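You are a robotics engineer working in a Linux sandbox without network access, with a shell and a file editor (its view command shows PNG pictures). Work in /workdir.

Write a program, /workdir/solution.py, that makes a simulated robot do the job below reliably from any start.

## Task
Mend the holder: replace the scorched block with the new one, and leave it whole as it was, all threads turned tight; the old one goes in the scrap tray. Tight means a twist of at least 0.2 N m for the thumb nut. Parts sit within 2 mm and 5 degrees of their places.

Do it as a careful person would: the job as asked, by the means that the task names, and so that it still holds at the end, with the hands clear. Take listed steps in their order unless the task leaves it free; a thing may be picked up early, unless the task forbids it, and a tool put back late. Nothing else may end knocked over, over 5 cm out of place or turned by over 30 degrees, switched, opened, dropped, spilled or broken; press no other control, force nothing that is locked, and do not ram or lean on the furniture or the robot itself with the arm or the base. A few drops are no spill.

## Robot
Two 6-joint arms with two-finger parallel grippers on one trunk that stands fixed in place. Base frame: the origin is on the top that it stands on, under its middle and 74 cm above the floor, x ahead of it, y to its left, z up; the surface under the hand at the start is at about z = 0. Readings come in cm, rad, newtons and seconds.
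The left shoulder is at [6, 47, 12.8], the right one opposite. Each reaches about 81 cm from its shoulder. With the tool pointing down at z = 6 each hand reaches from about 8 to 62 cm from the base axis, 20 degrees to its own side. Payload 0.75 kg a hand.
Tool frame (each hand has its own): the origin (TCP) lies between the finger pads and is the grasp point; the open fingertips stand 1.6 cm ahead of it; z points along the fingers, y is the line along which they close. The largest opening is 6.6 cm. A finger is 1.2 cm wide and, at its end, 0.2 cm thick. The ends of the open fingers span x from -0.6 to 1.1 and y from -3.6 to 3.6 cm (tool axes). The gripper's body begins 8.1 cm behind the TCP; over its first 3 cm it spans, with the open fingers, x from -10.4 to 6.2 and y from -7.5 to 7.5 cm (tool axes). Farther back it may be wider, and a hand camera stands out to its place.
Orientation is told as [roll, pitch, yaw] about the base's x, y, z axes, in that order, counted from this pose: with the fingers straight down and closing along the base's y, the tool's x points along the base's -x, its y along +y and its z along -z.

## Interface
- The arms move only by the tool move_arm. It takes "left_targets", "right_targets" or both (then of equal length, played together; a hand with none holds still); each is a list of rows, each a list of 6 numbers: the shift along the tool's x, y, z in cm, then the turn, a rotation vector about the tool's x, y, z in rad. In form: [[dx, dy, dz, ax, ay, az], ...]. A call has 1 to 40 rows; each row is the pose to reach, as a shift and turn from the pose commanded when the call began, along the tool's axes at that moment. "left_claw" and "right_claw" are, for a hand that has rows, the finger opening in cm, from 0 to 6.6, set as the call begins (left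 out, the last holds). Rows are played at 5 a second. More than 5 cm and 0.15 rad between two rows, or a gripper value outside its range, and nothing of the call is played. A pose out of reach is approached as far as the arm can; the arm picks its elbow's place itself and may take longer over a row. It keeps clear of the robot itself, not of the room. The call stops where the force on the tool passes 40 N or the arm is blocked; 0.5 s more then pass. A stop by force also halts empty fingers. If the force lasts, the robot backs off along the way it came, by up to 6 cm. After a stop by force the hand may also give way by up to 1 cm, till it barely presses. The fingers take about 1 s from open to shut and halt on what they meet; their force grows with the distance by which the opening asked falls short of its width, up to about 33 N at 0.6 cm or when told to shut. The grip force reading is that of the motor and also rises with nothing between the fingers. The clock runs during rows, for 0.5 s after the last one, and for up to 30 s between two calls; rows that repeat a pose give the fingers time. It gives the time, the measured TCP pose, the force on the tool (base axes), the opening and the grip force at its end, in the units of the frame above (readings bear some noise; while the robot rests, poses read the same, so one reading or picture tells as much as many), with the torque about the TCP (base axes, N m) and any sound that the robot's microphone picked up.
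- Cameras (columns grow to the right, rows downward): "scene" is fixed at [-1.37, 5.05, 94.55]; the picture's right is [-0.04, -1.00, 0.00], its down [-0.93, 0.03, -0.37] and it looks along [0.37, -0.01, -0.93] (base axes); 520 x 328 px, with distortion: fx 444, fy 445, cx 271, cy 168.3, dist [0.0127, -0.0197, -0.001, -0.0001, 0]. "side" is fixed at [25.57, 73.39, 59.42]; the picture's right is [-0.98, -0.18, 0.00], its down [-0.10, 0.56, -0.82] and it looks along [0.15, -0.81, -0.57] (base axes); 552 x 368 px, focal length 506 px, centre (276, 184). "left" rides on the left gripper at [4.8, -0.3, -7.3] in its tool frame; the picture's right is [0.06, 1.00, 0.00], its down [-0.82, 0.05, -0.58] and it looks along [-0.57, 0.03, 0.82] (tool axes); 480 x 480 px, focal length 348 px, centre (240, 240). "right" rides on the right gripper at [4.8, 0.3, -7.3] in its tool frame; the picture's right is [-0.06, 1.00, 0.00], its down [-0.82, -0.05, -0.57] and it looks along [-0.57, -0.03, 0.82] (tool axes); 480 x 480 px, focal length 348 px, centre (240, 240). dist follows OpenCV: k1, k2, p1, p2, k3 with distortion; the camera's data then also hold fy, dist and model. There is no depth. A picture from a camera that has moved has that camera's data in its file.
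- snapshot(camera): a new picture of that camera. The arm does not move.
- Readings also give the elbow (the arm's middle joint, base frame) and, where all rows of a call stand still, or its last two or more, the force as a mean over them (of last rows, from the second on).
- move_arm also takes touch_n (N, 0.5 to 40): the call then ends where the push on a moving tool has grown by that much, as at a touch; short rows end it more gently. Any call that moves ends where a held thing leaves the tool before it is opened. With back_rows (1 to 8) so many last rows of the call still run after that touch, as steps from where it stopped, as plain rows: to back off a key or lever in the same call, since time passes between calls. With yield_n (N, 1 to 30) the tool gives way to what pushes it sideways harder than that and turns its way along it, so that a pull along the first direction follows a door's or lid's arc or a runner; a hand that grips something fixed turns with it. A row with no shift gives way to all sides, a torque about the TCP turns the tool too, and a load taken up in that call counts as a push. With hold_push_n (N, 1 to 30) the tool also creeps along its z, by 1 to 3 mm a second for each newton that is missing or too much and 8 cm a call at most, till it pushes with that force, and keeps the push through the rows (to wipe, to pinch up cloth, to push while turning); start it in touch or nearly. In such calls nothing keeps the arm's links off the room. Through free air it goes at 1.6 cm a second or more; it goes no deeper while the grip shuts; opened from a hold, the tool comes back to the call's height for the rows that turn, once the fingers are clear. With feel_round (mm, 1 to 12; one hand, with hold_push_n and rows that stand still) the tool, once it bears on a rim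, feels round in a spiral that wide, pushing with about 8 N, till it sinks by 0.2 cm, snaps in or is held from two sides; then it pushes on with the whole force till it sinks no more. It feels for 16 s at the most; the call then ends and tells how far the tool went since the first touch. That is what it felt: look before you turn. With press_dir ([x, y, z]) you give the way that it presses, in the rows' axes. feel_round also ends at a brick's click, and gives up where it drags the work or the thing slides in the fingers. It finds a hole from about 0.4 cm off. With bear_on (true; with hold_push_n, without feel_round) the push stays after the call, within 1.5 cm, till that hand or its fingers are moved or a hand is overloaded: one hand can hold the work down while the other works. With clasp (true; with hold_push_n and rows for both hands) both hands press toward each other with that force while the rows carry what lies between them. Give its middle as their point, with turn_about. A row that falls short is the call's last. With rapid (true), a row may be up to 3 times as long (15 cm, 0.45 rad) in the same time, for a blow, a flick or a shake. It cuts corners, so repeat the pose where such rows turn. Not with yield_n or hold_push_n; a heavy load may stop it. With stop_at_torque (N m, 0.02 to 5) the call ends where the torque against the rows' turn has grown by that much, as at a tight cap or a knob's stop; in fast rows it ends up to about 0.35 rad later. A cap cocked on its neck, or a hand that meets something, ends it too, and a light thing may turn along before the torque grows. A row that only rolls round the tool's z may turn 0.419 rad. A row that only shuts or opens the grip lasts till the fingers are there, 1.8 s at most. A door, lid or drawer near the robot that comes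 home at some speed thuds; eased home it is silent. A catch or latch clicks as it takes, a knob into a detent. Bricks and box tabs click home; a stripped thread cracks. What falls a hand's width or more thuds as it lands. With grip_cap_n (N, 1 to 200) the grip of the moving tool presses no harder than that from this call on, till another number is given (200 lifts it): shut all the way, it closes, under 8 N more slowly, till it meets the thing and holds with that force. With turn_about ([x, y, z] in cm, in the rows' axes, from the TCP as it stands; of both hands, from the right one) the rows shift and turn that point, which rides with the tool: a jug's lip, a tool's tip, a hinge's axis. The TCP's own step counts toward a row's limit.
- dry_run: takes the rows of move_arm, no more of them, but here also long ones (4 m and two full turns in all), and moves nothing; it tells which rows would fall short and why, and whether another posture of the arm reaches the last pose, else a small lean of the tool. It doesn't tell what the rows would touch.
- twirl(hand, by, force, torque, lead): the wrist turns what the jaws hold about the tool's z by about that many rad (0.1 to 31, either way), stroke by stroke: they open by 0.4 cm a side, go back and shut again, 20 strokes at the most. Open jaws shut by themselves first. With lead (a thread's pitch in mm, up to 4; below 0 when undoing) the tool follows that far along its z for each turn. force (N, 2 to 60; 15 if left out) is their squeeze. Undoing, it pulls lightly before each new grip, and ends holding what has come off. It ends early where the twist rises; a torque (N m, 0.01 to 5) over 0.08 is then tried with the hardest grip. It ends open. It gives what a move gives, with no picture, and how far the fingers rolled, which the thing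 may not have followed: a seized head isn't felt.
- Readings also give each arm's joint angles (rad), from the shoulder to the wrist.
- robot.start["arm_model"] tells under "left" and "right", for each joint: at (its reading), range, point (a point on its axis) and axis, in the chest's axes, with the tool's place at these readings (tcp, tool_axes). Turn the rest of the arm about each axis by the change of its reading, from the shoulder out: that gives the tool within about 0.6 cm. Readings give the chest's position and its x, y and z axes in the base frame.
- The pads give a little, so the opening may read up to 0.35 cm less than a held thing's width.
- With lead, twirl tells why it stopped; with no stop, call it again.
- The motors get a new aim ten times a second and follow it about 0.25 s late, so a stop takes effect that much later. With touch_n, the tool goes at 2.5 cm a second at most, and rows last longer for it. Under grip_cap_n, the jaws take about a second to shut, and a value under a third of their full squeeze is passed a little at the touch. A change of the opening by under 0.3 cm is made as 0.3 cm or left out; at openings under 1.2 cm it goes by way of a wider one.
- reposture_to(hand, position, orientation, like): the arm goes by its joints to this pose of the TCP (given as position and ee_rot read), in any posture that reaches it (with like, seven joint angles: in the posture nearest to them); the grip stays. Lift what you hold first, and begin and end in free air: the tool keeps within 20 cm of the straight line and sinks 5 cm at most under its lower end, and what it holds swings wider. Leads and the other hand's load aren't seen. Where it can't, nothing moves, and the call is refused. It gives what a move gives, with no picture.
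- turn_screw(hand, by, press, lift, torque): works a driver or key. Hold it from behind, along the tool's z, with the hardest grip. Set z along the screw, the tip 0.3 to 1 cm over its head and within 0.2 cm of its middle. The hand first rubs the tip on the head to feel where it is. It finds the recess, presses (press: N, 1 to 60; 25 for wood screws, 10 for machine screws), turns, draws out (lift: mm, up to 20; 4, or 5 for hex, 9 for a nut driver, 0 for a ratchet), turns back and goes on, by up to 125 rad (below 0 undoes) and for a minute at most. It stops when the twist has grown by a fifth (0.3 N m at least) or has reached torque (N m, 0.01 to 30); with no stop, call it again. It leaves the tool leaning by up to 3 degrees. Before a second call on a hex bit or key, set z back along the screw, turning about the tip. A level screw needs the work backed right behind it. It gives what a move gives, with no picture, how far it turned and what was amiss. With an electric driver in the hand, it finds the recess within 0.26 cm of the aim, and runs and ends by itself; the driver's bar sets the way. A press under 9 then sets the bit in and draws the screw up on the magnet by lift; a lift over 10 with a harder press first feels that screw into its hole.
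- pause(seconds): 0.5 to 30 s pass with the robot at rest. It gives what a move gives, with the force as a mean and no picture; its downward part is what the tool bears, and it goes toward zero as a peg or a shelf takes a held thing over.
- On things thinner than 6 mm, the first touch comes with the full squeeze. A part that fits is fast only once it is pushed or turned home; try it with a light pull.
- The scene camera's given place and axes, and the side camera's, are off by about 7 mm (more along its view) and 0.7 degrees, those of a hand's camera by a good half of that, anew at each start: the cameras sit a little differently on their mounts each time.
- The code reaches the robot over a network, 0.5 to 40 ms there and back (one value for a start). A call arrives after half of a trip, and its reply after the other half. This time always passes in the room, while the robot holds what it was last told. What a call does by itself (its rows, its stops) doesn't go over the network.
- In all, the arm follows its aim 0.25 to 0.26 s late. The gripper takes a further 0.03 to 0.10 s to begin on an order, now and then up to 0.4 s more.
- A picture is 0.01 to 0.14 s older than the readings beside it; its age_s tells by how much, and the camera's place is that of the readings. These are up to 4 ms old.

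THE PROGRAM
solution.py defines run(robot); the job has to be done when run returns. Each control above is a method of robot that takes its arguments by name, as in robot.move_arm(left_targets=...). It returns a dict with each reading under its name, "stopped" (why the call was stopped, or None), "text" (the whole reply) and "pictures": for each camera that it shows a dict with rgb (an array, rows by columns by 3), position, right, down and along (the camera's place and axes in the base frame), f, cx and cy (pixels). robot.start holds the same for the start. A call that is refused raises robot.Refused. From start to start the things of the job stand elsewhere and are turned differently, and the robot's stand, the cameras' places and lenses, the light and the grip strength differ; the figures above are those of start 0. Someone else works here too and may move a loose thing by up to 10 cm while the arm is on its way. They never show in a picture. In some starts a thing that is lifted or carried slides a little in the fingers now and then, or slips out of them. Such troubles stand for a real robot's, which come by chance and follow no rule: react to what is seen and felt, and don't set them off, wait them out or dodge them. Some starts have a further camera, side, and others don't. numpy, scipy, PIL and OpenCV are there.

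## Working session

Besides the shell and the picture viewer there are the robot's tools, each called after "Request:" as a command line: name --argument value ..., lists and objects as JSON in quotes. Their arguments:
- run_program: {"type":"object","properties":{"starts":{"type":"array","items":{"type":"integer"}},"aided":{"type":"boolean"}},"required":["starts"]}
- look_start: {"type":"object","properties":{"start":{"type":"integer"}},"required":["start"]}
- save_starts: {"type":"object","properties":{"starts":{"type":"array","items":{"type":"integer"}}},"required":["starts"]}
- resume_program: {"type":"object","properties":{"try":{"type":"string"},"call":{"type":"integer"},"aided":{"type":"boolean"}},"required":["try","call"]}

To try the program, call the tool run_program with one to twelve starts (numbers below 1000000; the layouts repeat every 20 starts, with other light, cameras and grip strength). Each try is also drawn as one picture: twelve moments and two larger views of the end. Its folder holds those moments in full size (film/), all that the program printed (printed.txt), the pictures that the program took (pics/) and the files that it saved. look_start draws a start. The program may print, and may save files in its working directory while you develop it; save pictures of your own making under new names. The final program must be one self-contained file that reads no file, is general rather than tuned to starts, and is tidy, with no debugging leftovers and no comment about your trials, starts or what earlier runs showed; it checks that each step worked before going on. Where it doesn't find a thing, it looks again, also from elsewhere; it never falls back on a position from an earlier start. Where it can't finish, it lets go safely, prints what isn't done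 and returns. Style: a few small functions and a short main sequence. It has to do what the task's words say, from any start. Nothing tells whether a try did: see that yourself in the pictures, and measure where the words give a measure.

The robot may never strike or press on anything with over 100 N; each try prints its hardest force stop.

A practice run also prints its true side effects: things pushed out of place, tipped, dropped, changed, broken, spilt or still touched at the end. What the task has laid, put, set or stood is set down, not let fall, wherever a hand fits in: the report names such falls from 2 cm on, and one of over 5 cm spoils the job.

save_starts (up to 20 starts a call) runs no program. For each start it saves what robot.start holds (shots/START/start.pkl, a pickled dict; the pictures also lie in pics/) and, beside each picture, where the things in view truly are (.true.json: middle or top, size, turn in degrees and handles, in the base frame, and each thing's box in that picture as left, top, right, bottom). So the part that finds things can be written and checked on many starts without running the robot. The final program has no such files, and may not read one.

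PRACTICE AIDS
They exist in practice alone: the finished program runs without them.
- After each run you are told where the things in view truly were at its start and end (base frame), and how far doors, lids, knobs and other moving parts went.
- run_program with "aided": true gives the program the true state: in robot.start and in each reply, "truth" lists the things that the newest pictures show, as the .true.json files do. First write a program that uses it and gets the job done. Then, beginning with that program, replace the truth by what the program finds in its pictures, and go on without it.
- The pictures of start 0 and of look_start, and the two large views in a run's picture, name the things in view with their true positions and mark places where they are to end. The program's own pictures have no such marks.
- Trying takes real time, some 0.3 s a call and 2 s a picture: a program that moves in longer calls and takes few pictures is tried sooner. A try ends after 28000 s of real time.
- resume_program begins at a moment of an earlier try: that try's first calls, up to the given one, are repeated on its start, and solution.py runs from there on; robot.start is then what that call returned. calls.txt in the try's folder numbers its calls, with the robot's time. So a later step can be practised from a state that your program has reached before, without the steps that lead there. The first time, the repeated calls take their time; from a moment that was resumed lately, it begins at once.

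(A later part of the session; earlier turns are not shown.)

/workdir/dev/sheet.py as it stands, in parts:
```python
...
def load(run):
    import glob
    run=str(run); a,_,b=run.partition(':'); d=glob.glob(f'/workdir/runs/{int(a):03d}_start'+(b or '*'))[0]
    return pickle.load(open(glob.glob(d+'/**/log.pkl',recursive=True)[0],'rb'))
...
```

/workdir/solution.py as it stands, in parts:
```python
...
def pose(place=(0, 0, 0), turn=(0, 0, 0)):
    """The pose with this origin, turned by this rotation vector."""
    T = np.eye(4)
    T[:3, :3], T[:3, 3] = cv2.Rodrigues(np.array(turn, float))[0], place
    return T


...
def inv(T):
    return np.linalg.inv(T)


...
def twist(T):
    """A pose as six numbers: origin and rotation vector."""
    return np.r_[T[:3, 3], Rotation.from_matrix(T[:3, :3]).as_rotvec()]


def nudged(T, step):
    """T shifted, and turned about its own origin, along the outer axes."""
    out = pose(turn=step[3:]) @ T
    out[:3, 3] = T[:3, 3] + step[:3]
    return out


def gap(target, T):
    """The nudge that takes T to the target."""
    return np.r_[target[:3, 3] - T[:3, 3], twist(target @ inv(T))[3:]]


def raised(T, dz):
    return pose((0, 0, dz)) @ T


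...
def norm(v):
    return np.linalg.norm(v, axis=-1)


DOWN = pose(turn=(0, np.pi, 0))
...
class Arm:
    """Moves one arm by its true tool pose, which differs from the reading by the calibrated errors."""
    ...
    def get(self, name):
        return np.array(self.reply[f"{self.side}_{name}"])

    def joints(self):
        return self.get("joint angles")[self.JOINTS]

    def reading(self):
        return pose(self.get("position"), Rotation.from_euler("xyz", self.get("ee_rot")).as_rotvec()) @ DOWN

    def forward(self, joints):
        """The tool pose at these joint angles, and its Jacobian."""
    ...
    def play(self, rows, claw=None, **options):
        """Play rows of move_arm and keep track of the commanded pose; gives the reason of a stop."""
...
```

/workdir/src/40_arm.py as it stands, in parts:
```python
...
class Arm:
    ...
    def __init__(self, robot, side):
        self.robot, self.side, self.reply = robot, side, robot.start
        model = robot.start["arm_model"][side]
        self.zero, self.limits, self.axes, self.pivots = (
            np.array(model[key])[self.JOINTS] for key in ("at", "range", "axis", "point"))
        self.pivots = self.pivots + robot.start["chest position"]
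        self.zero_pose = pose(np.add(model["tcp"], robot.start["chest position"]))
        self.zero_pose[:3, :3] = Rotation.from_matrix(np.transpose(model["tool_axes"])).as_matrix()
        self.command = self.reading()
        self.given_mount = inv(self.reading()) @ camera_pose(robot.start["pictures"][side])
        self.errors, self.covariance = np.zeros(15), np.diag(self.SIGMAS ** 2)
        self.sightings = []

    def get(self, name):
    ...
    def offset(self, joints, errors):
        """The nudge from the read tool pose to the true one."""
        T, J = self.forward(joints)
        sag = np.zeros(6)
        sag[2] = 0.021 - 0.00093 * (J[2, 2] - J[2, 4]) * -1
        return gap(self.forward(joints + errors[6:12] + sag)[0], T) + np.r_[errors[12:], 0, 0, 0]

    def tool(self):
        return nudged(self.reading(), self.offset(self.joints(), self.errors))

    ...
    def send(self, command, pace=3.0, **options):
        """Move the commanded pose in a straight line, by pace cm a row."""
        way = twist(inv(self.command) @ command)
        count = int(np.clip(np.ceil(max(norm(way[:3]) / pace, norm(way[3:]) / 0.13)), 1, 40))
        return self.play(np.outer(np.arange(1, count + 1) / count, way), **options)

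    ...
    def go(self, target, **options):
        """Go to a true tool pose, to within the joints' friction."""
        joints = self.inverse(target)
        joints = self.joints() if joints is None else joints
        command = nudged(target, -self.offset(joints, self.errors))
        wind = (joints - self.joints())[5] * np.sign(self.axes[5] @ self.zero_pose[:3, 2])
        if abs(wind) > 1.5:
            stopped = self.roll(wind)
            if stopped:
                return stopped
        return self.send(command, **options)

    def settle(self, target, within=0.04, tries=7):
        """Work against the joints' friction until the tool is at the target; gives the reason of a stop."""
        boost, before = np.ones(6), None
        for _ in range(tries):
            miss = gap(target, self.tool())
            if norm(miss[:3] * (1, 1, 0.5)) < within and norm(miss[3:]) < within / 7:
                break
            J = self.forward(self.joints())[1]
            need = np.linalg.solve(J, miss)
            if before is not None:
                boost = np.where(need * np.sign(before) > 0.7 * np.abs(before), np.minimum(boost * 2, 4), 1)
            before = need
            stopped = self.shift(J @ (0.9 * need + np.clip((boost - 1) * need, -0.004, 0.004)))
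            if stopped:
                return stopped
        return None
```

Request:
run_program --starts '[0]' --aided true

```text
start 0: the program ran to its end; ended at 411 s after 367 calls; force stops 5, the hardest at 59 N; side effects: none; picture: runs/006_start0/film.png
truly, at the start (base frame, cm): block middle [38.4, 3.7, 1.7], turned -133.0 degrees; connector nest middle [29.5, 10.0, 4.2], turned -90.0 degrees; thumb nut middle [29.5, 16.4, 4.6], turned -90.0 degrees; thumb nut middle [29.5, 3.6, 4.6], turned -90.0 degrees; scorched block middle [29.5, 10.0, 3.1], turned -90.0 degrees; scrap tray top [32.6, -14.4, 0.4], turned -105.0 degrees; scrap tray middle [32.6, -14.4, 1.4], turned -105.0 degrees; test holder leaflet middle [63.0, 9.6, 13.3], turned -101.0 degrees; parts bin middle [37.0, -47.0, 5.0], turned -92.0 degrees
truly, at the end (base frame, cm): block middle [38.4, 3.7, 1.7], turned -133.0 degrees; connector nest middle [29.5, 10.1, 4.2], turned -90.0 degrees; thumb nut middle [29.5, 16.4, 5.3], turned -24.0 degrees; thumb nut middle [29.5, 3.6, 5.1], turned -67.0 degrees; scorched block middle [29.5, 10.0, 3.1], turned -90.0 degrees; scrap tray top [32.6, -14.4, 0.4], turned -105.0 degrees; parts bin middle [37.0, -47.0, 5.0], turned -92.0 degrees; scrap tray middle [32.6, -14.4, 1.4], turned -105.0 degrees; test holder leaflet middle [63.0, 9.6, 13.3], turned -101.0 degrees; harness clip middle [63.9, -44.6, 1.2], turned -20.0 degrees
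0, 0)]
[229] stroke 10 [ 0.05  0.   -0.04] [-0.06 -0.01  1.11] [0.5 0.5 1. ] pull [0.09 0.05 0.19] [ 0.7 -2.2 -0.8] 2.63
[230] snap [([29.5, 16.4, 5.3], -25.0, 0), ([29.5, 3.6, 5.1], -69.0, 0)]
[234] snap [([29.5, 16.4, 5.3], -25.0, 0), ([29.5, 3.6, 5.1], -69.0, 0)]
[235] snap []
[240] settle 2 [-0.6  0.4  1.   0.   0.2 -0.1]
[241] snap []
[242] STOP stopped in row 6 (left hand): the force on the tool changed by as much as was asked; the commanded pose now li
[242] down [25.46 28.04  1.53] [ 0.9 -0.2  1.2]
[244] snap []
[246] snap []
[248] snap []
[250] snap []
[252] snap []
[254] snap []
[256] snap []
[258] snap []
[261] snap []
[264] snap []
[272] settle 7 [ 1.8  1.3 -0.7  0.2  0.1 -0.3]
[278] settle 5 [-0.   0.2  0.4 -0.  -0.1 -0.1]
[280] snap []
[281] [29.46 10.04  6.32] [ 0.6  0.  -4. ]
[282] snap [([29.5, 10.0, 4.6], -90.0, 1)]
[283] [29.45  9.99  6.61] [  5.2  -8.5 -23.1]
[284] snap [([29.5, 10.0, 4.9], -90.0, 2)]
[285] [29.41  9.8   7.25] [  6.5 -11.6 -29.3]
[286] snap [([29.4, 9.9, 5.3], -90.0, 6)]
[287] STOP stopped in row 3 (left hand): the force on the tool passed its limit at 46 N (the readings are from after the 
[288] STOP stopped in row 3 (left hand): the force on the tool passed its limit at 45 N (the readings are from after the 
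[293] settle 5 [ 0.6 -0.1 -0.4  0.2  0.  -0.1]
[294] snap []
[295] down [19.68 13.35  3.17] [ 0.9 -0.3  1.1]
[297] snap []
[299] snap []
[301] snap []
[303] snap []
[305] snap []
[307] snap []
[309] snap []
[311] snap []
[314] snap []
[317] snap []
[325] settle 7 [-0.1  1.6 -2.6  0.3  0.4 -0.1]
[326] STOP stopped in row 1 (left hand): the force on the tool passed its limit at 47 N (the readings are from after the 
[328] STOP stopped in row 2 (left hand): the force on the tool passed its limit at 51 N (the readings are from after the 
[328] settle 2 [ -0.6   2.9 -33.4   1.5   1.3   0.2]
[330] snap []
[331] [29.37  9.9   8.1 ] [ 0.5  0.2 -1.8]
[332] snap [([29.5, 10.0, 3.1], -90.0, 0)]
[333] [29.4   9.88  9.34] [-0.9  1.  -2.2]
[334] snap [([29.5, 10.0, 3.1], -90.0, 0)]
[335] [29.43  9.89 10.68] [-0.3 -0.4 -1.6]
[336] snap [([29.5, 10.0, 3.1], -90.0, 0)]
[343] settle 5 [ 0.6  0.2  1.5 -0.3  0.  -0.2]
[344] snap []
[345] down [38.61 18.74  2.7 ] [0.6 0.  1.5]
[347] snap []
[349] snap []
[351] snap []
[353] snap []
[355] snap []
[356] STOP stopped in row 3 (left hand): the force on the tool passed its limit at 59 N (the readings are from after the 
[357] snap []
[359] snap []
[361] snap []
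[364] snap []
[367] snap []
```

```bash
cd /workdir; cat runs/006_start0/printed.txt | grep -v "snap \[\]" | cut -c1-200 | head -90
```

```text
[3] mount True [-2.5  1.8  0.   0.  -0.2 -0.4]
[5] cal True 0.91 [-3.  -4.  -0.7 -0.2 -0.1 -1.1] 1.8
[8] cal True 0.92 [ 0.4  2.8 -1.8 -0.1 -0.5 -0.9] 1.6
[10] cal True 0.89 [-0.2 -0.2  0.1  0.1 -0.1  0.1] 1.7
[13] cal True 0.84 [ 0.3  0.  -0.  -0.   0.  -0. ] 1.0
[15] cal True 0.99 [ 0.1 -0.2 -0.2  0.   0.   0.1] 1.2
[15] [-0.3   0.26 -0.05] [ 0.43  0.21 -0.18 -0.2   0.49  0.32 -0.45 -1.38 -1.84] [-0.61 -0.08  0.21]
[23] settle 7 [-1.2 -1.3  0.4 -0.4  0.  -0.2]
[31] settle 7 [-0.4 -1.4  0.8 -0.2 -0.3 -0.1]
[37] stroke 0 [-0.09 -0.12 -0.09] [-0.09 -0.07  0.19] [-0.1 -1.1 -0.3] pull [0.01 0.03 0.14] [ 3.9 -3.  -8.1] 2.63
[44] stroke 1 [-0.07  0.13 -0.23] [-0.07 -0.18  0.4 ] [ 2.1 -2.  -2.1] pull [0.01 0.05 0.11] [  4.3  -5.2 -11.8] 2.59
[51] stroke 2 [-0.06  0.01 -0.31] [-0.05 -0.22  0.47] [ 0.1 -2.3 -0.4] pull [-0.03  0.06  0.13] [  4.2  -5.2 -12.1] 2.59
[58] stroke 3 [-0.19  0.13 -0.24] [-0.09 -0.08  0.38] [-0.2 -1.9  1.7] pull [0.   0.04 0.05] [  5.3  -5.3 -11. ] 2.59
[65] stroke 4 [ 0.08 -0.04  0.09] [-0.1   0.08  0.38] [ 0.3 -0.3 -0.3] pull [-0.01  0.07  0.13] [  4.7  -4.9 -11.1] 2.59
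[66] snap [([29.5, 16.4, 5.1], -46.0, 0), ([29.5, 3.6, 4.6], -90.0, 0)]
[73] stroke 5 [ 0.01 -0.1   0.01] [-0.08 -0.01  0.58] [-0.9  0.5  2.1] pull [0.   0.02 0.05] [  3.9  -5.6 -13.4] 2.63
[74] snap [([29.5, 16.4, 5.2], -109.0, 0), ([29.5, 3.6, 4.6], -90.0, 0)]
[81] stroke 6 [ 0.07 -0.04  0.  ] [-0.04 -0.01  0.68] [-0.2  0.7  1.5] pull [-0.16  0.15  0.2 ] [ 0.1  1.1 -2.4] 2.59
[82] snap [([29.4, 16.6, 5.5], -173.0, 1), ([29.5, 3.6, 4.6], -90.0, 0)]
[89] stroke 7 [-0.05  0.14 -0.13] [-0.1  -0.13  0.81] [ 1.8 -1.9 -0.5] pull [-0.2   0.29  0.19] [-0.5 -0.6 -2. ] 2.59
[90] snap [([29.3, 16.8, 5.5], 119.0, 0), ([29.5, 3.6, 4.6], -90.0, 0)]
[97] stroke 8 [-0.    0.11 -0.03] [-0.08 -0.03  0.87] [ 1.1 -1.4  0.8] pull [-0.21  0.31  0.18] [ 0.5 -0.3 -2. ] 2.59
[98] snap [([29.3, 16.8, 5.5], 56.0, 0), ([29.5, 3.6, 4.6], -90.0, 0)]
[105] stroke 9 [0.03 0.06 0.03] [-0.07  0.05  0.92] [-0.8 -0.5 -1.1] pull [-0.22  0.27  0.2 ] [ 0.3 -0.5 -2.3] 2.59
[106] snap [([29.3, 16.7, 5.5], -7.0, 1), ([29.5, 3.6, 4.6], -90.0, 0)]
[113] stroke 10 [-0.01 -0.13  0.06] [-0.08  0.05  1.02] [-1.2 -0.5  0.5] pull [-0.19  0.27  0.22] [-0.1 -0.5 -1.8] 2.59
[114] snap [([29.3, 16.7, 5.6], -70.0, 1), ([29.5, 3.6, 4.6], -90.0, 0)]
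[118] snap [([29.5, 16.4, 5.3], -25.0, 0), ([29.5, 3.6, 4.6], -90.0, 0)]
[123] settle 1 [ 0.5  0.7  0.1 -0.2 -0.2  0.2]
[125] STOP stopped in row 6 (left hand): the force on the tool changed by as much as was asked; the commanded pose now li
[125] down [31.44 27.92  1.5 ] [-1.1  0.3  4.4]
[139] settle 7 [-0.1 -1.   0.6 -0.2 -0.1  0. ]
[147] settle 7 [ 1.7 -0.8  1.4 -0.1 -0.3  0.1]
[153] stroke 0 [ 0.12 -0.19  0.07] [0.02 0.16 0.16] [-0.3 -1.5 -1.4] pull [0.04 0.07 0.08] [  3.8  -3.7 -12.4] 2.63
[160] stroke 1 [-0.05 -0.19 -0.22] [ 0.   -0.02  0.4 ] [ 1.  -2.   2.1] pull [0.01 0.01 0.01] [  2.6  -3.4 -12.2] 2.59
[167] stroke 2 [-0.    0.06 -0.22] [ 0.   -0.01  0.43] [1.3 0.5 0.7] pull [-0.   -0.    0.01] [  2.7  -2.9 -10.4] 2.59
[174] stroke 3 [-0.01  0.02 -0.11] [-0.01 -0.09  0.51] [-0.3 -0.4 -1.8] pull [0.01 0.05 0.1 ] [  2.3  -3.6 -13.5] 2.63
[181] stroke 4 [-0.03  0.06 -0.07] [0.   0.06 0.46] [ 1.1 -0.2  1.9] pull [0.   0.02 0.04] [  1.7  -2.3 -12.9] 2.55
[182] snap [([29.5, 16.4, 5.3], -25.0, 0), ([29.5, 3.6, 5.1], -49.0, 0)]
[189] stroke 5 [ 0.01 -0.02  0.04] [ 0.   -0.04  0.55] [ 0.5 -1.2 -2.4] pull [0.01 0.09 0.15] [  3.7  -3.1 -12.1] 2.63
[190] snap [([29.5, 16.4, 5.3], -25.0, 0), ([29.5, 3.6, 5.2], -113.0, 0)]
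[197] stroke 6 [-0.11  0.01 -0.03] [-0.02 -0.01  0.63] [ 0.7 -1.2 -0.4] pull [0.01 0.03 0.03] [ 3.1 -4.6 -3.1] 2.59
[198] snap [([29.5, 16.4, 5.3], -25.0, 0), ([29.5, 3.6, 5.3], -177.0, 0)]
[205] stroke 7 [ 0.01 -0.01  0.07] [0.02 0.06 0.73] [ 1.7  0.  -0.4] pull [-0.15  0.2   0.14] [ 1.  -1.  -1.8] 2.59
[206] snap [([29.5, 16.4, 5.3], -25.0, 0), ([29.3, 3.8, 5.5], 121.0, 1)]
[213] stroke 8 [ 0.06 -0.1   0.12] [0.01 0.12 0.96] [ 0.   1.5 -0.6] pull [-0.09  0.13  0.16] [-0.7  0.5 -2.1] 2.59
[214] snap [([29.5, 16.4, 5.3], -25.0, 0), ([29.4, 3.7, 5.6], 60.0, 1)]
[221] stroke 9 [-0.01  0.05 -0.16] [ 0.01 -0.06  1.08] [ 0.8 -2.2  4.1] pull [-0.04  0.09  0.05] [ 1.4 -1.9 -3.1] 2.55
[222] snap [([29.5, 16.4, 5.3], -25.0, 0), ([29.5, 3.7, 4.7], -5.0, 0)]
[229] stroke 10 [ 0.05  0.   -0.04] [-0.06 -0.01  1.11] [0.5 0.5 1. ] pull [0.09 0.05 0.19] [ 0.7 -2.2 -0.8] 2.63
[230] snap [([29.5, 16.4, 5.3], -25.0, 0), ([29.5, 3.6, 5.1], -69.0, 0)]
[234] snap [([29.5, 16.4, 5.3], -25.0, 0), ([29.5, 3.6, 5.1], -69.0, 0)]
[240] settle 2 [-0.6  0.4  1.   0.   0.2 -0.1]
[242] STOP stopped in row 6 (left hand): the force on the tool changed by as much as was asked; the commanded pose now li
[242] down [25.46 28.04  1.53] [ 0.9 -0.2  1.2]
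[272] settle 7 [ 1.8  1.3 -0.7  0.2  0.1 -0.3]
[278] settle 5 [-0.   0.2  0.4 -0.  -0.1 -0.1]
[281] [29.46 10.04  6.32] [ 0.6  0.  -4. ]
[282] snap [([29.5, 10.0, 4.6], -90.0, 1)]
[283] [29.45  9.99  6.61] [  5.2  -8.5 -23.1]
[284] snap [([29.5, 10.0, 4.9], -90.0, 2)]
[285] [29.41  9.8   7.25] [  6.5 -11.6 -29.3]
[286] snap [([29.4, 9.9, 5.3], -90.0, 6)]
[287] STOP stopped in row 3 (left hand): the force on the tool passed its limit at 46 N (the readings are from after the 
[288] STOP stopped in row 3 (left hand): the force on the tool passed its limit at 45 N (the readings are from after the 
[293] settle 5 [ 0.6 -0.1 -0.4  0.2  0.  -0.1]
[295] down [19.68 13.35  3.17] [ 0.9 -0.3  1.1]
[325] settle 7 [-0.1  1.6 -2.6  0.3  0.4 -0.1]
[326] STOP stopped in row 1 (left hand): the force on the tool passed its limit at 47 N (the readings are from after the 
[328] STOP stopped in row 2 (left hand): the force on the tool passed its limit at 51 N (the readings are from after the 
[328] settle 2 [ -0.6   2.9 -33.4   1.5   1.3   0.2]
[331] [29.37  9.9   8.1 ] [ 0.5  0.2 -1.8]
[332] snap [([29.5, 10.0, 3.1], -90.0, 0)]
[333] [29.4   9.88  9.34] [-0.9  1.  -2.2]
[334] snap [([29.5, 10.0, 3.1], -90.0, 0)]
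[335] [29.43  9.89 10.68] [-0.3 -0.4 -1.6]
[336] snap [([29.5, 10.0, 3.1], -90.0, 0)]
[343] settle 5 [ 0.6  0.2  1.5 -0.3  0.  -0.2]
[345] down [38.61 18.74  2.7 ] [0.6 0.  1.5]
[356] STOP stopped in row 3 (left hand): the force on the tool passed its limit at 59 N (the readings are from after the 
```

```bash
cd /workdir/dev; cat > fric2.py <<'E'
import sys; sys.path.insert(0,'..')
from solution import *
from sheet import *
log=load(sys.argv[1]); side=sys.argv[2]
class R:
    start=log[0][2]
    def move_arm(s,**k): return s.o
r=R(); a=Arm(r,side); q0=a.joints(); rows=[]
for i,(n,k,o) in enumerate(log):
    if n!='move_arm' or side+'_targets' not in k: continue
    r.o=o; a.play(k[side+'_targets']); q=a.joints(); J=a.forward(q)[1]
    e=np.linalg.solve(J,gap(a.command,a.reading())); 
    tau=J.T@np.r_[a.get('wrist_force')/100,a.get('wrist_torque')]
    if int(sys.argv[3])<=i<=int(sys.argv[4]): print(i,'dq',np.int32(np.round((q-q0)*1e3)),'e',np.int32(np.round(e*1e3)),'tau',tau.round(2),len(k[side+'_targets']))
    q0=q
E
python3 fric2.py 6 left 1 32; python3 fric2.py 6 left 288 323;  python3 fric2.py 6 left 329 345
```

```text
2 dq [-122 -352  592   -2 -253 -120] e [ -6 -10  12   0  -2  -6] tau [ 0.29 -0.19 -0.69  0.24 -0.34  0.02] 5
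4 dq [ 277  530 -326    0 -196  276] e [  5   8 -12   0  -4   7] tau [ 0.01  0.44  1.25  0.    0.72 -0.03] 7
6 dq [    4     5    -6    -7    -3 -1613] e [  4   1  -4   5  -2 -16] tau [-0.41  0.08  0.44 -0.17  0.31  0.03] 5
7 dq [-151 -113  226    5 -108  -14] e [ -6 -13   7   1  -2  -5] tau [ 0.25 -0.01 -0.82  0.19 -0.53  0.08] 3
9 dq [   27   197  -292     7    99 -1243] e [ 7  5 -7  0 -1 -9] tau [-0.31  0.35  1.32 -0.12  0.78  0.04] 10
11 dq [   3    2   -3    2   -2 2856] e [ 4  1 -3  0 -1 16] tau [ 0.31  0.22  0.62  0.14  0.37 -0.01] 8
12 dq [114  24  29  -2 -68  40] e [ 2  7 10  4 -5  4] tau [-0.53 -0.55 -0.59 -0.24 -0.14  0.  ] 2
14 dq [-201  110 -204  314  426 -218] e [-6  1  0 10  0 -6] tau [ 0.3   0.44  1.25 -0.13  0.69  0.04] 4
16 dq [  91 -223  422 -305 -511  106] e [  4 -13  12  -5  -8   8] tau [ 0.14 -0.19 -1.15  0.09 -0.7  -0.03] 4
17 dq [  1 -11  16  -7 -12   4] e [  6 -13   9  -3  -1  12] tau [-0.22 -0.3  -1.08 -0.1  -0.55  0.  ] 1
18 dq [ 2  0  0  0  1 12] e [  6 -15   6  -1   0   5] tau [ 0.04  0.26 -0.38  0.02 -0.43 -0.02] 1
19 dq [ 5 -6  0 -2  6  0] e [  3 -13   1   4  -2  -2] tau [-0.01  0.03 -0.56 -0.05 -0.37 -0.03] 1
20 dq [ 0 -2  0  7 -2 -6] e [ 1 -8 -5  3 -4 -7] tau [-0.08  0.42  0.04 -0.07 -0.15  0.01] 1
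21 dq [-1  0 -3  0 -2 -8] e [-5  1 -6 -1 -4 -2] tau [0.06 0.31 0.54 0.09 0.24 0.02] 1
22 dq [-6  3 -2 -7 -3  0] e [-7  6 -3 -1 -1  3] tau [-0.1   0.37  0.69 -0.03  0.29  0.  ] 1
23 dq [0 5 0 0 8 8] e [-5  3  2  3 -3  3] tau [ 0.13 -0.13  0.32  0.03  0.22 -0.04] 1
24 dq [  0  34  31   0 -68   2] e [ -4   7  11   2 -11   2] tau [ 0.15 -0.39 -0.42  0.06 -0.08 -0.04] 1
25 dq [  0   8  16   0 -29   2] e [-1  8 10  4 -6 -2] tau [-0.28 -0.43 -0.46 -0.09 -0.08  0.03] 1
26 dq [ 0  2  4  5 -4 -2] e [ 5  8  6  4  0 -8] tau [-0.22 -0.65 -0.47 -0.04  0.02  0.07] 1
27 dq [7 2 0 0 9 0] e [  5   6   4   2   0 -12] tau [-0.26  0.32  0.71 -0.11  0.3   0.01] 1
28 dq [ 0  0  0 -1  0 -8] e [  2   3  -1   1  -5 -10] tau [ 0.16 -0.14  0.34  0.17  0.35  0.07] 1
29 dq [ 0  0  0 -2 -7 -6] e [-5 -3 -2  2 -6 -2] tau [-0.22  0.19  0.63 -0.12  0.36 -0.03] 1
30 dq [-7  0 -2  2 -7  6] e [ -5 -10  -2   1   1   6] tau [ 0.34  0.29 -0.    0.17 -0.11 -0.04] 1
31 dq [ 0  0  0  0 14  3] e [ -2 -16  -1   0   0   7] tau [ 0.2   0.51  0.18  0.09 -0.14 -0.  ] 1
288 dq [ -26  -63  121  -24 -175   42] e [0 0 0 0 0 0] tau [-0.38  0.05  0.89 -0.16  0.57  0.02] 3
289 dq [126 -14 139  23 -10  58] e [  0 -10  26   9  -9   1] tau [-0.13 -0.22 -0.42 -0.12 -0.18 -0.05] 3
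290 dq [ 12   0  41  12 -12   3] e [  2 -17  21   7  -4   5] tau [-0.21 -0.02 -0.72 -0.16 -0.42 -0.06] 1
291 dq [ 2 -8  1  1  5  4] e [  4 -20  17   6  -5   9] tau [ 0.22 -0.1  -1.08  0.04 -0.61 -0.07] 1
292 dq [ 1 -4  2  0  0  3] e [  3 -16   9   5  -6   6] tau [ 0.19 -0.07  0.08  0.07  0.05 -0.02] 1
293 dq [ 0  0 -2  0 -4  0] e [ 2 -9  1  2 -4  5] tau [-0.    0.09  0.23 -0.01  0.12  0.  ] 1
295 dq [  2  21   2   0 -48   0] e [ 2  0 19  1 -5  5] tau [-0.24 -0.42 -0.47 -0.13 -0.09 -0.02] 5
296 dq [ 0  4  2 -1  0  4] e [ 0 -4 17  4 -6 -1] tau [-0.12 -0.26 -0.11 -0.05  0.04  0.01] 1
298 dq [  0 -42 -25   0  92   0] e [  2 -20   3   3  -2   1] tau [ 0.2   0.34  0.19  0.03 -0.06 -0.03] 1
300 dq [ -2 -46 -59  -6 119   1] e [ -1 -21   3   6   4  -8] tau [0.14 0.67 0.58 0.12 0.03 0.01] 2
302 dq [-162  194 -440   -1  235 -171] e [-11  -5   5   6  -2  -8] tau [ 0.04  0.45  1.06 -0.02  0.55 -0.01] 4
304 dq [   2   39   54    0 -106   -2] e [-13  -5  28   7 -13  -8] tau [ 0.02 -0.37 -0.53  0.01 -0.2   0.03] 2
306 dq [ -91 -138  236    0  -80  -89] e [-14 -25  28   7 -12 -10] tau [ 0.12 -0.33 -1.17  0.05 -0.62  0.02] 3
308 dq [ -72  328 -543  366  546  -94] e [-12   0   0   6   7   1] tau [ 0.33  0.35  1.12 -0.18  0.72 -0.03] 4
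310 dq [ 425 -314  585 -921 -683  726] e [  0 -24  21  -6  -6   8] tau [-0.01 -0.17 -0.99 -0.26 -0.52  0.01] 8
312 dq [    0    -4     5    -9     0 -2133] e [  1 -20  15   2  -4  -9] tau [ 0.4   0.08 -0.45  0.01 -0.39 -0.01] 6
313 dq [-348  -28  -71  562  191   -6] e [-12 -23   2   7   2   4] tau [-0.1   0.92  0.54 -0.14 -0.16 -0.05] 7
315 dq [  -3   -2   -7   10    7 2956] e [ -8 -23  12  -2  -9  17] tau [-0.11  0.55  0.36 -0.08 -0.02 -0.01] 8
316 dq [  78  156 -184   -3   10   35] e [-4 -4  7  2 -5 -3] tau [ 0.18  0.69  1.17  0.11  0.48 -0.01] 3
318 dq [    2    19    11     2   -45 -1391] e [ -4  -4  25   0  -7 -12] tau [ 0.3  -0.27 -0.44  0.2  -0.16  0.05] 11
319 dq [  0  -3  14   0  -9 -17] e [-7 -2 30 -1 -1 -5] tau [ 0.32 -3.95 -3.73  0.17 -0.73  0.05] 1
320 dq [0 0 0 0 2 0] e [-15   0  36  -1   2   1] tau [ 0.36 -3.69 -3.8   0.17 -1.01  0.04] 1
321 dq [-2 -2  3  0 -4  0] e [-22   5  44  -2  12   9] tau [ 1.16 -5.23 -6.35  0.34 -2.02 -0.11] 1
322 dq [-1  0  0  3  6  5] e [-26  12  49  -4  16  11] tau [ 1.27 -6.31 -6.62  0.43 -1.83 -0.12] 1
323 dq [0 0 0 0 0 5] e [-27  18  57 -11  17   7] tau [ 2.27 -7.92 -8.49  0.91 -2.24 -0.05] 1
329 dq [ 0  0  0  2 -3  0] e [-1  1 -2 -2  5 -2] tau [-0.14 -0.33 -0.49 -0.02 -0.18  0.01] 1
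331 dq [ 0 -2 -8  0 31  0] e [  0 -14 -12  -2   8  -1] tau [-0.19  0.7   0.39 -0.08 -0.1  -0.04] 4
333 dq [  0 -14 -23   0  38   0] e [  0 -14 -14  -2  10  -1] tau [ 0.11  0.98  0.99  0.08  0.24 -0.01] 4
335 dq [  0 -14 -26   0  39   2] e [  1 -12 -16  -2  10  -1] tau [ 0.21  0.65  0.36  0.08 -0.08 -0.01] 4
337 dq [-293   -7   56   11  -46 -297] e [-3 10  0 -8  3 -1] tau [ 0.44 -0.56 -0.45  0.24 -0.05  0.06] 5
338 dq [   0   68   64    1 -136    0] e [-3  9  7 -9 -2  0] tau [ 0.33 -0.28 -0.34  0.16 -0.13  0.03] 2
339 dq [  0  21   9  -7 -15   0] e [ -6   5  11 -10  -3   2] tau [-0.11 -0.44 -0.4   0.02 -0.1   0.06] 1
340 dq [-7  0  5  0 -2 -3] e [ -6   4   9 -12   0   5] tau [ 0.   -0.17 -0.28  0.05 -0.07  0.02] 1
341 dq [0 0 0 0 0 0] e [ -2   2   7 -15   2  13] tau [ 0.21 -0.25 -0.29  0.02 -0.09 -0.04] 1
342 dq [  0   0   0 -10   7  14] e [ 5 -3  5 -9 -2  4] tau [-0.49 -0.08  0.25 -0.24  0.21 -0.03] 1
343 dq [ 7  0  0  3 -7 -2] e [  6 -10   4  -6  -1  -4] tau [ 0.04 -0.12 -0.5   0.04 -0.28  0.04] 1
345 dq [  2   7  12   0 -40   0] e [ 4  8  7 -7  1 -3] tau [-0.14 -0.66 -0.52 -0.1  -0.06 -0.03] 5
```

```bash
cd /workdir; python3 - <<'E'
s=open('src/40_arm.py').read()
i=s.index('    def settle(')
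s=s[:i]+'''    def glide(self, target, pace=1.0, free=True, **options):
        """Move a short, straight way to a true pose, leading each joint by its friction."""
        here, miss, before = self.reading(), gap(target, self.tool()), self.joints()
        J = self.forward(before)[1]
        need = np.linalg.solve(J, miss)
        lead = J @ (self.bias + self.FRICTION * np.sign(need) * (np.abs(need) > self.FRICTION.min() / 8))
        count = int(np.clip(np.ceil(max(norm(miss[:3]) / pace, norm(miss[3:]) / 0.1)), 1, 38))
        shares = np.minimum(np.arange(1, count + 1 + HOLD) / count, 1)
        stopped = self.play([twist(inv(self.command) @ nudged(here, lead + miss * s)) for s in shares], **options)
        if free and not stopped:
            self.note_friction(before)
        return stopped

    def note_friction(self, before):
        """After a move through free air, estimate the middle of each joint's dead band."""
        lag = np.linalg.solve(self.forward(self.joints())[1], gap(self.command, self.reading()))
        moved = self.joints() - before
        self.bias = np.where(np.abs(moved) > 0.0025, lag - self.FRICTION * np.sign(moved),
                             np.clip(self.bias, lag - self.FRICTION, lag + self.FRICTION))

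    def settle(self, target, within=0.04, tries=7, **options):
        """Glide until the tool is at the target; gives the reason of a stop."""
        for _ in range(tries):
            miss = gap(target, self.tool())
            if norm(miss[:3] * (1, 1, 0.5)) < within and norm(miss[3:]) < within / 5:
                break
            stopped = self.glide(target, **options)
            if stopped:
                return stopped
        return None


HOLD = 1
'''
s=s.replace("    SLACK =","    FRICTION = np.array([4, 9, 7.5, 2.5, 2.5, 5]) / 1000\n    SLACK =")
s=s.replace("        self.sightings = []\n","        self.sightings, self.bias = [], np.zeros(6)\n")
s=s.replace("""        return self.send(command, **options)

    def glide""","""        before = self.joints()
        stopped = self.send(command, **options)
        if not stopped:
            self.note_friction(before)
        return stopped

    def glide""")
s=s.replace("""        sag = np.zeros(6)
        sag[2] = 0.021 - 0.00093 * (J[2, 2] - J[2, 4]) * -1
""","""        sag = np.eye(6)[2] * (0.021 + 0.00093 * (J[2, 2] - J[2, 4]))
""")
open('src/40_arm.py','w').write(s)
E
cat > dev/e4.py <<'E'
def run(robot):
    global HOLD
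    L,R=Arm(robot,'left'),Arm(robot,'right')
    R.go(pose((25,-45,22))@DOWN)
    out=[]
    for cfg,(hold,k) in enumerate([(0,1),(1,1),(1,.6),(2,.8),(0,.6)]):
        HOLD=hold; L.FRICTION=Arm.FRICTION*k; rng=np.random.default_rng(1)
        for t in range(6):
            T=pose((rng.uniform(20,34),rng.uniform(-2,25),12),(0,0,rng.uniform(-1.5,1)))@DOWN
            L.go(T)
            for ph,TT in enumerate((T,raised(T,-2),raised(T,0))):
                E=[]
                for i in range(4):
                    L.glide(TT); E.append(gap(TT,L.tool()))
                out.append((cfg,ph,np.array(E)))
    pickle.dump(out,open('out.pkl','wb'))
E
cat src/[1-4]*.py dev/e4.py dev/foot.py > solution.py
```

```text
(no output)
```

Request:
run_program --starts '[1,2,3]'

```text
start 1: the program ran to its end; ended at 391 s after 391 calls; force stops 0; side effects: none; picture: runs/007_start1/film.png
truly, at the start (base frame, cm): block middle [31.6, 12.4, 1.7], turned -45.0 degrees; connector nest middle [24.5, 5.0, 4.2], turned -90.0 degrees; thumb nut middle [24.5, 11.4, 4.6], turned -90.0 degrees; thumb nut middle [24.5, -1.4, 4.6], turned -90.0 degrees; scorched block middle [24.5, 5.0, 3.1], turned -90.0 degrees; scrap tray top [32.9, -17.2, 0.4], turned -105.0 degrees; scrap tray middle [32.9, -17.2, 1.4], turned -105.0 degrees; test holder leaflet middle [56.0, -1.1, 13.3], turned -89.0 degrees
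truly, at the end (base frame, cm): block middle [31.6, 12.4, 1.7], turned -45.0 degrees; connector nest middle [24.5, 5.0, 4.2], turned -90.0 degrees; thumb nut middle [24.5, 11.4, 4.6], turned -90.0 degrees; thumb nut middle [24.5, -1.4, 4.6], turned -90.0 degrees; scorched block middle [24.5, 5.0, 3.1], turned -90.0 degrees; scrap tray top [32.9, -17.2, 0.4], turned -105.0 degrees; parts bin middle [32.0, -52.0, 5.0], turned -92.0 degrees; scrap tray middle [32.9, -17.2, 1.4], turned -105.0 degrees; test holder leaflet middle [56.0, -1.1, 13.3], turned -89.0 degrees; harness clip middle [58.9, -49.6, 1.2], turned -20.0 degrees; parts bin middle [61.0, -52.0, 5.0], turned -88.0 degrees; harness clip middle [61.1, -54.8, 1.2], turned 10.0 degrees

start 2: the program ran to its end; ended at 394 s after 391 calls; force stops 0; side effects: none; picture: runs/007_start2/film.png
truly, at the start (base frame, cm): block middle [37.4, 5.9, 1.7], turned 168.0 degrees; connector nest middle [29.5, 5.0, 4.2], turned -90.0 degrees; thumb nut middle [29.5, 11.4, 4.6], turned -90.0 degrees; thumb nut middle [29.5, -1.4, 4.6], turned -90.0 degrees; scorched block middle [29.5, 5.0, 3.1], turned -90.0 degrees; scrap tray top [29.6, -13.3, 0.4], turned 176.0 degrees; scrap tray middle [29.6, -13.3, 1.4], turned 176.0 degrees; test holder leaflet middle [59.4, -1.1, 13.3], turned -104.0 degrees; parts bin middle [37.0, -52.0, 5.0], turned -92.0 degrees
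truly, at the end (base frame, cm): block middle [37.4, 5.9, 1.7], turned 168.0 degrees; connector nest middle [29.5, 5.0, 4.2], turned -90.0 degrees; thumb nut middle [29.5, 11.4, 4.6], turned -90.0 degrees; thumb nut middle [29.5, -1.4, 4.6], turned -90.0 degrees; scrap tray top [29.6, -13.3, 0.4], turned 176.0 degrees; scrap tray middle [29.6, -13.3, 1.4], turned 176.0 degrees; parts bin middle [37.0, -52.0, 5.0], turned -92.0 degrees; test holder leaflet middle [59.4, -1.1, 13.3], turned -104.0 degrees; harness clip middle [63.9, -49.6, 1.2], turned -20.0 degrees

start 3: the program ran to its end; ended at 402 s after 391 calls; force stops 0; side effects: none; picture: runs/007_start3/film.png
truly, at the start (base frame, cm): block middle [39.1, 8.4, 1.7], turned -36.0 degrees; connector nest middle [29.5, 15.0, 4.2], turned -90.0 degrees; thumb nut middle [29.5, 21.4, 4.6], turned -90.0 degrees; thumb nut middle [29.5, 8.6, 4.6], turned -90.0 degrees; scorched block middle [29.5, 15.0, 3.1], turned -90.0 degrees; scrap tray top [25.3, -6.9, 0.4], turned -70.0 degrees; scrap tray middle [25.3, -6.9, 1.4], turned -70.0 degrees; test holder leaflet middle [59.1, 2.6, 13.3], turned -79.0 degrees; parts bin middle [37.0, -42.0, 5.0], turned -92.0 degrees
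truly, at the end (base frame, cm): block middle [39.1, 8.4, 1.7], turned -36.0 degrees; connector nest middle [29.5, 15.0, 4.2], turned -90.0 degrees; thumb nut middle [29.5, 21.4, 4.6], turned -90.0 degrees; thumb nut middle [29.5, 8.6, 4.6], turned -90.0 degrees; scorched block middle [29.5, 15.0, 3.1], turned -90.0 degrees; scrap tray top [25.3, -6.9, 0.4], turned -70.0 degrees; scrap tray middle [25.3, -6.9, 1.4], turned -70.0 degrees; parts bin middle [37.0, -42.0, 5.0], turned -92.0 degrees; test holder leaflet middle [59.1, 2.6, 13.3], turned -79.0 degrees; harness clip middle [63.9, -39.6, 1.2], turned -20.0 degrees
```

```bash
cd /workdir; python3 - <<'E'
import pickle,glob,numpy as np
np.set_printoptions(precision=2,suppress=True)
O=[o for f in glob.glob('runs/007_*/out.pkl') for o in pickle.load(open(f,'rb'))]
for cfg in range(5):
    for ph in range(3):
        E=np.array([e for c,p,e in O if c==cfg and p==ph]); xy=np.linalg.norm(E[...,:2],axis=-1)*10
        print(cfg,ph,'xy med',np.median(xy,0),'p90',np.percentile(xy,90,axis=0),'z',np.median(np.abs(E[...,2]),0)*10,'deg',np.degrees(np.median(np.linalg.norm(E[...,3:],axis=-1),0)))
E
```

```text
0 0 xy med [1.37 0.83 1.13 0.99] p90 [2.09 1.64 1.77 1.75] z [0.46 0.38 0.56 0.72] deg [0.33 0.3  0.4  0.22]
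0 1 xy med [1.08 0.87 0.74 0.85] p90 [1.86 1.44 2.24 1.39] z [1.02 0.55 0.57 0.61] deg [0.35 0.29 0.25 0.23]
0 2 xy med [0.95 0.91 0.85 0.75] p90 [1.76 1.61 1.44 1.48] z [0.71 0.51 1.03 0.75] deg [0.32 0.28 0.4  0.26]
1 0 xy med [1.25 1.07 0.58 0.92] p90 [1.93 1.73 1.44 1.48] z [0.51 0.67 0.71 0.77] deg [0.26 0.32 0.22 0.24]
1 1 xy med [0.95 0.79 0.97 0.8 ] p90 [1.91 1.52 1.91 1.3 ] z [0.6  0.55 0.54 0.58] deg [0.29 0.33 0.36 0.33]
1 2 xy med [0.93 0.96 0.81 0.84] p90 [1.9  2.01 1.66 1.51] z [0.59 0.36 0.97 0.61] deg [0.31 0.22 0.27 0.29]
2 0 xy med [1.09 1.14 0.87 0.97] p90 [1.65 1.78 1.4  1.55] z [0.54 0.44 0.54 0.4 ] deg [0.33 0.3  0.25 0.32]
2 1 xy med [1.5  0.73 0.77 0.87] p90 [2.33 1.53 1.12 1.48] z [3.17 0.54 0.94 0.79] deg [0.44 0.25 0.23 0.31]
2 2 xy med [1.13 0.67 0.9  0.72] p90 [2.22 1.51 1.83 1.2 ] z [2.99 0.75 0.68 0.72] deg [0.53 0.29 0.28 0.26]
3 0 xy med [1.26 1.1  0.91 0.81] p90 [2.46 2.12 1.52 1.43] z [0.34 0.75 0.72 0.69] deg [0.33 0.28 0.22 0.3 ]
3 1 xy med [1.42 0.82 0.66 0.62] p90 [2.12 1.5  1.1  1.61] z [1.22 0.73 0.49 0.32] deg [0.35 0.24 0.35 0.27]
3 2 xy med [0.96 1.06 0.65 0.88] p90 [1.8  1.58 1.93 1.48] z [1.49 0.78 0.47 0.79] deg [0.42 0.3  0.25 0.24]
4 0 xy med [0.8  1.25 0.93 1.07] p90 [1.55 2.28 1.59 1.52] z [0.5  0.46 0.72 0.79] deg [0.31 0.26 0.23 0.26]
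4 1 xy med [1.46 0.83 1.11 0.98] p90 [2.22 1.71 2.25 1.4 ] z [2.93 1.   1.5  0.84] deg [0.54 0.35 0.35 0.24]
4 2 xy med [1.19 0.92 0.92 0.71] p90 [1.93 1.56 1.59 1.51] z [2.71 0.8  1.03 0.76] deg [0.5  0.21 0.26 0.21]
```

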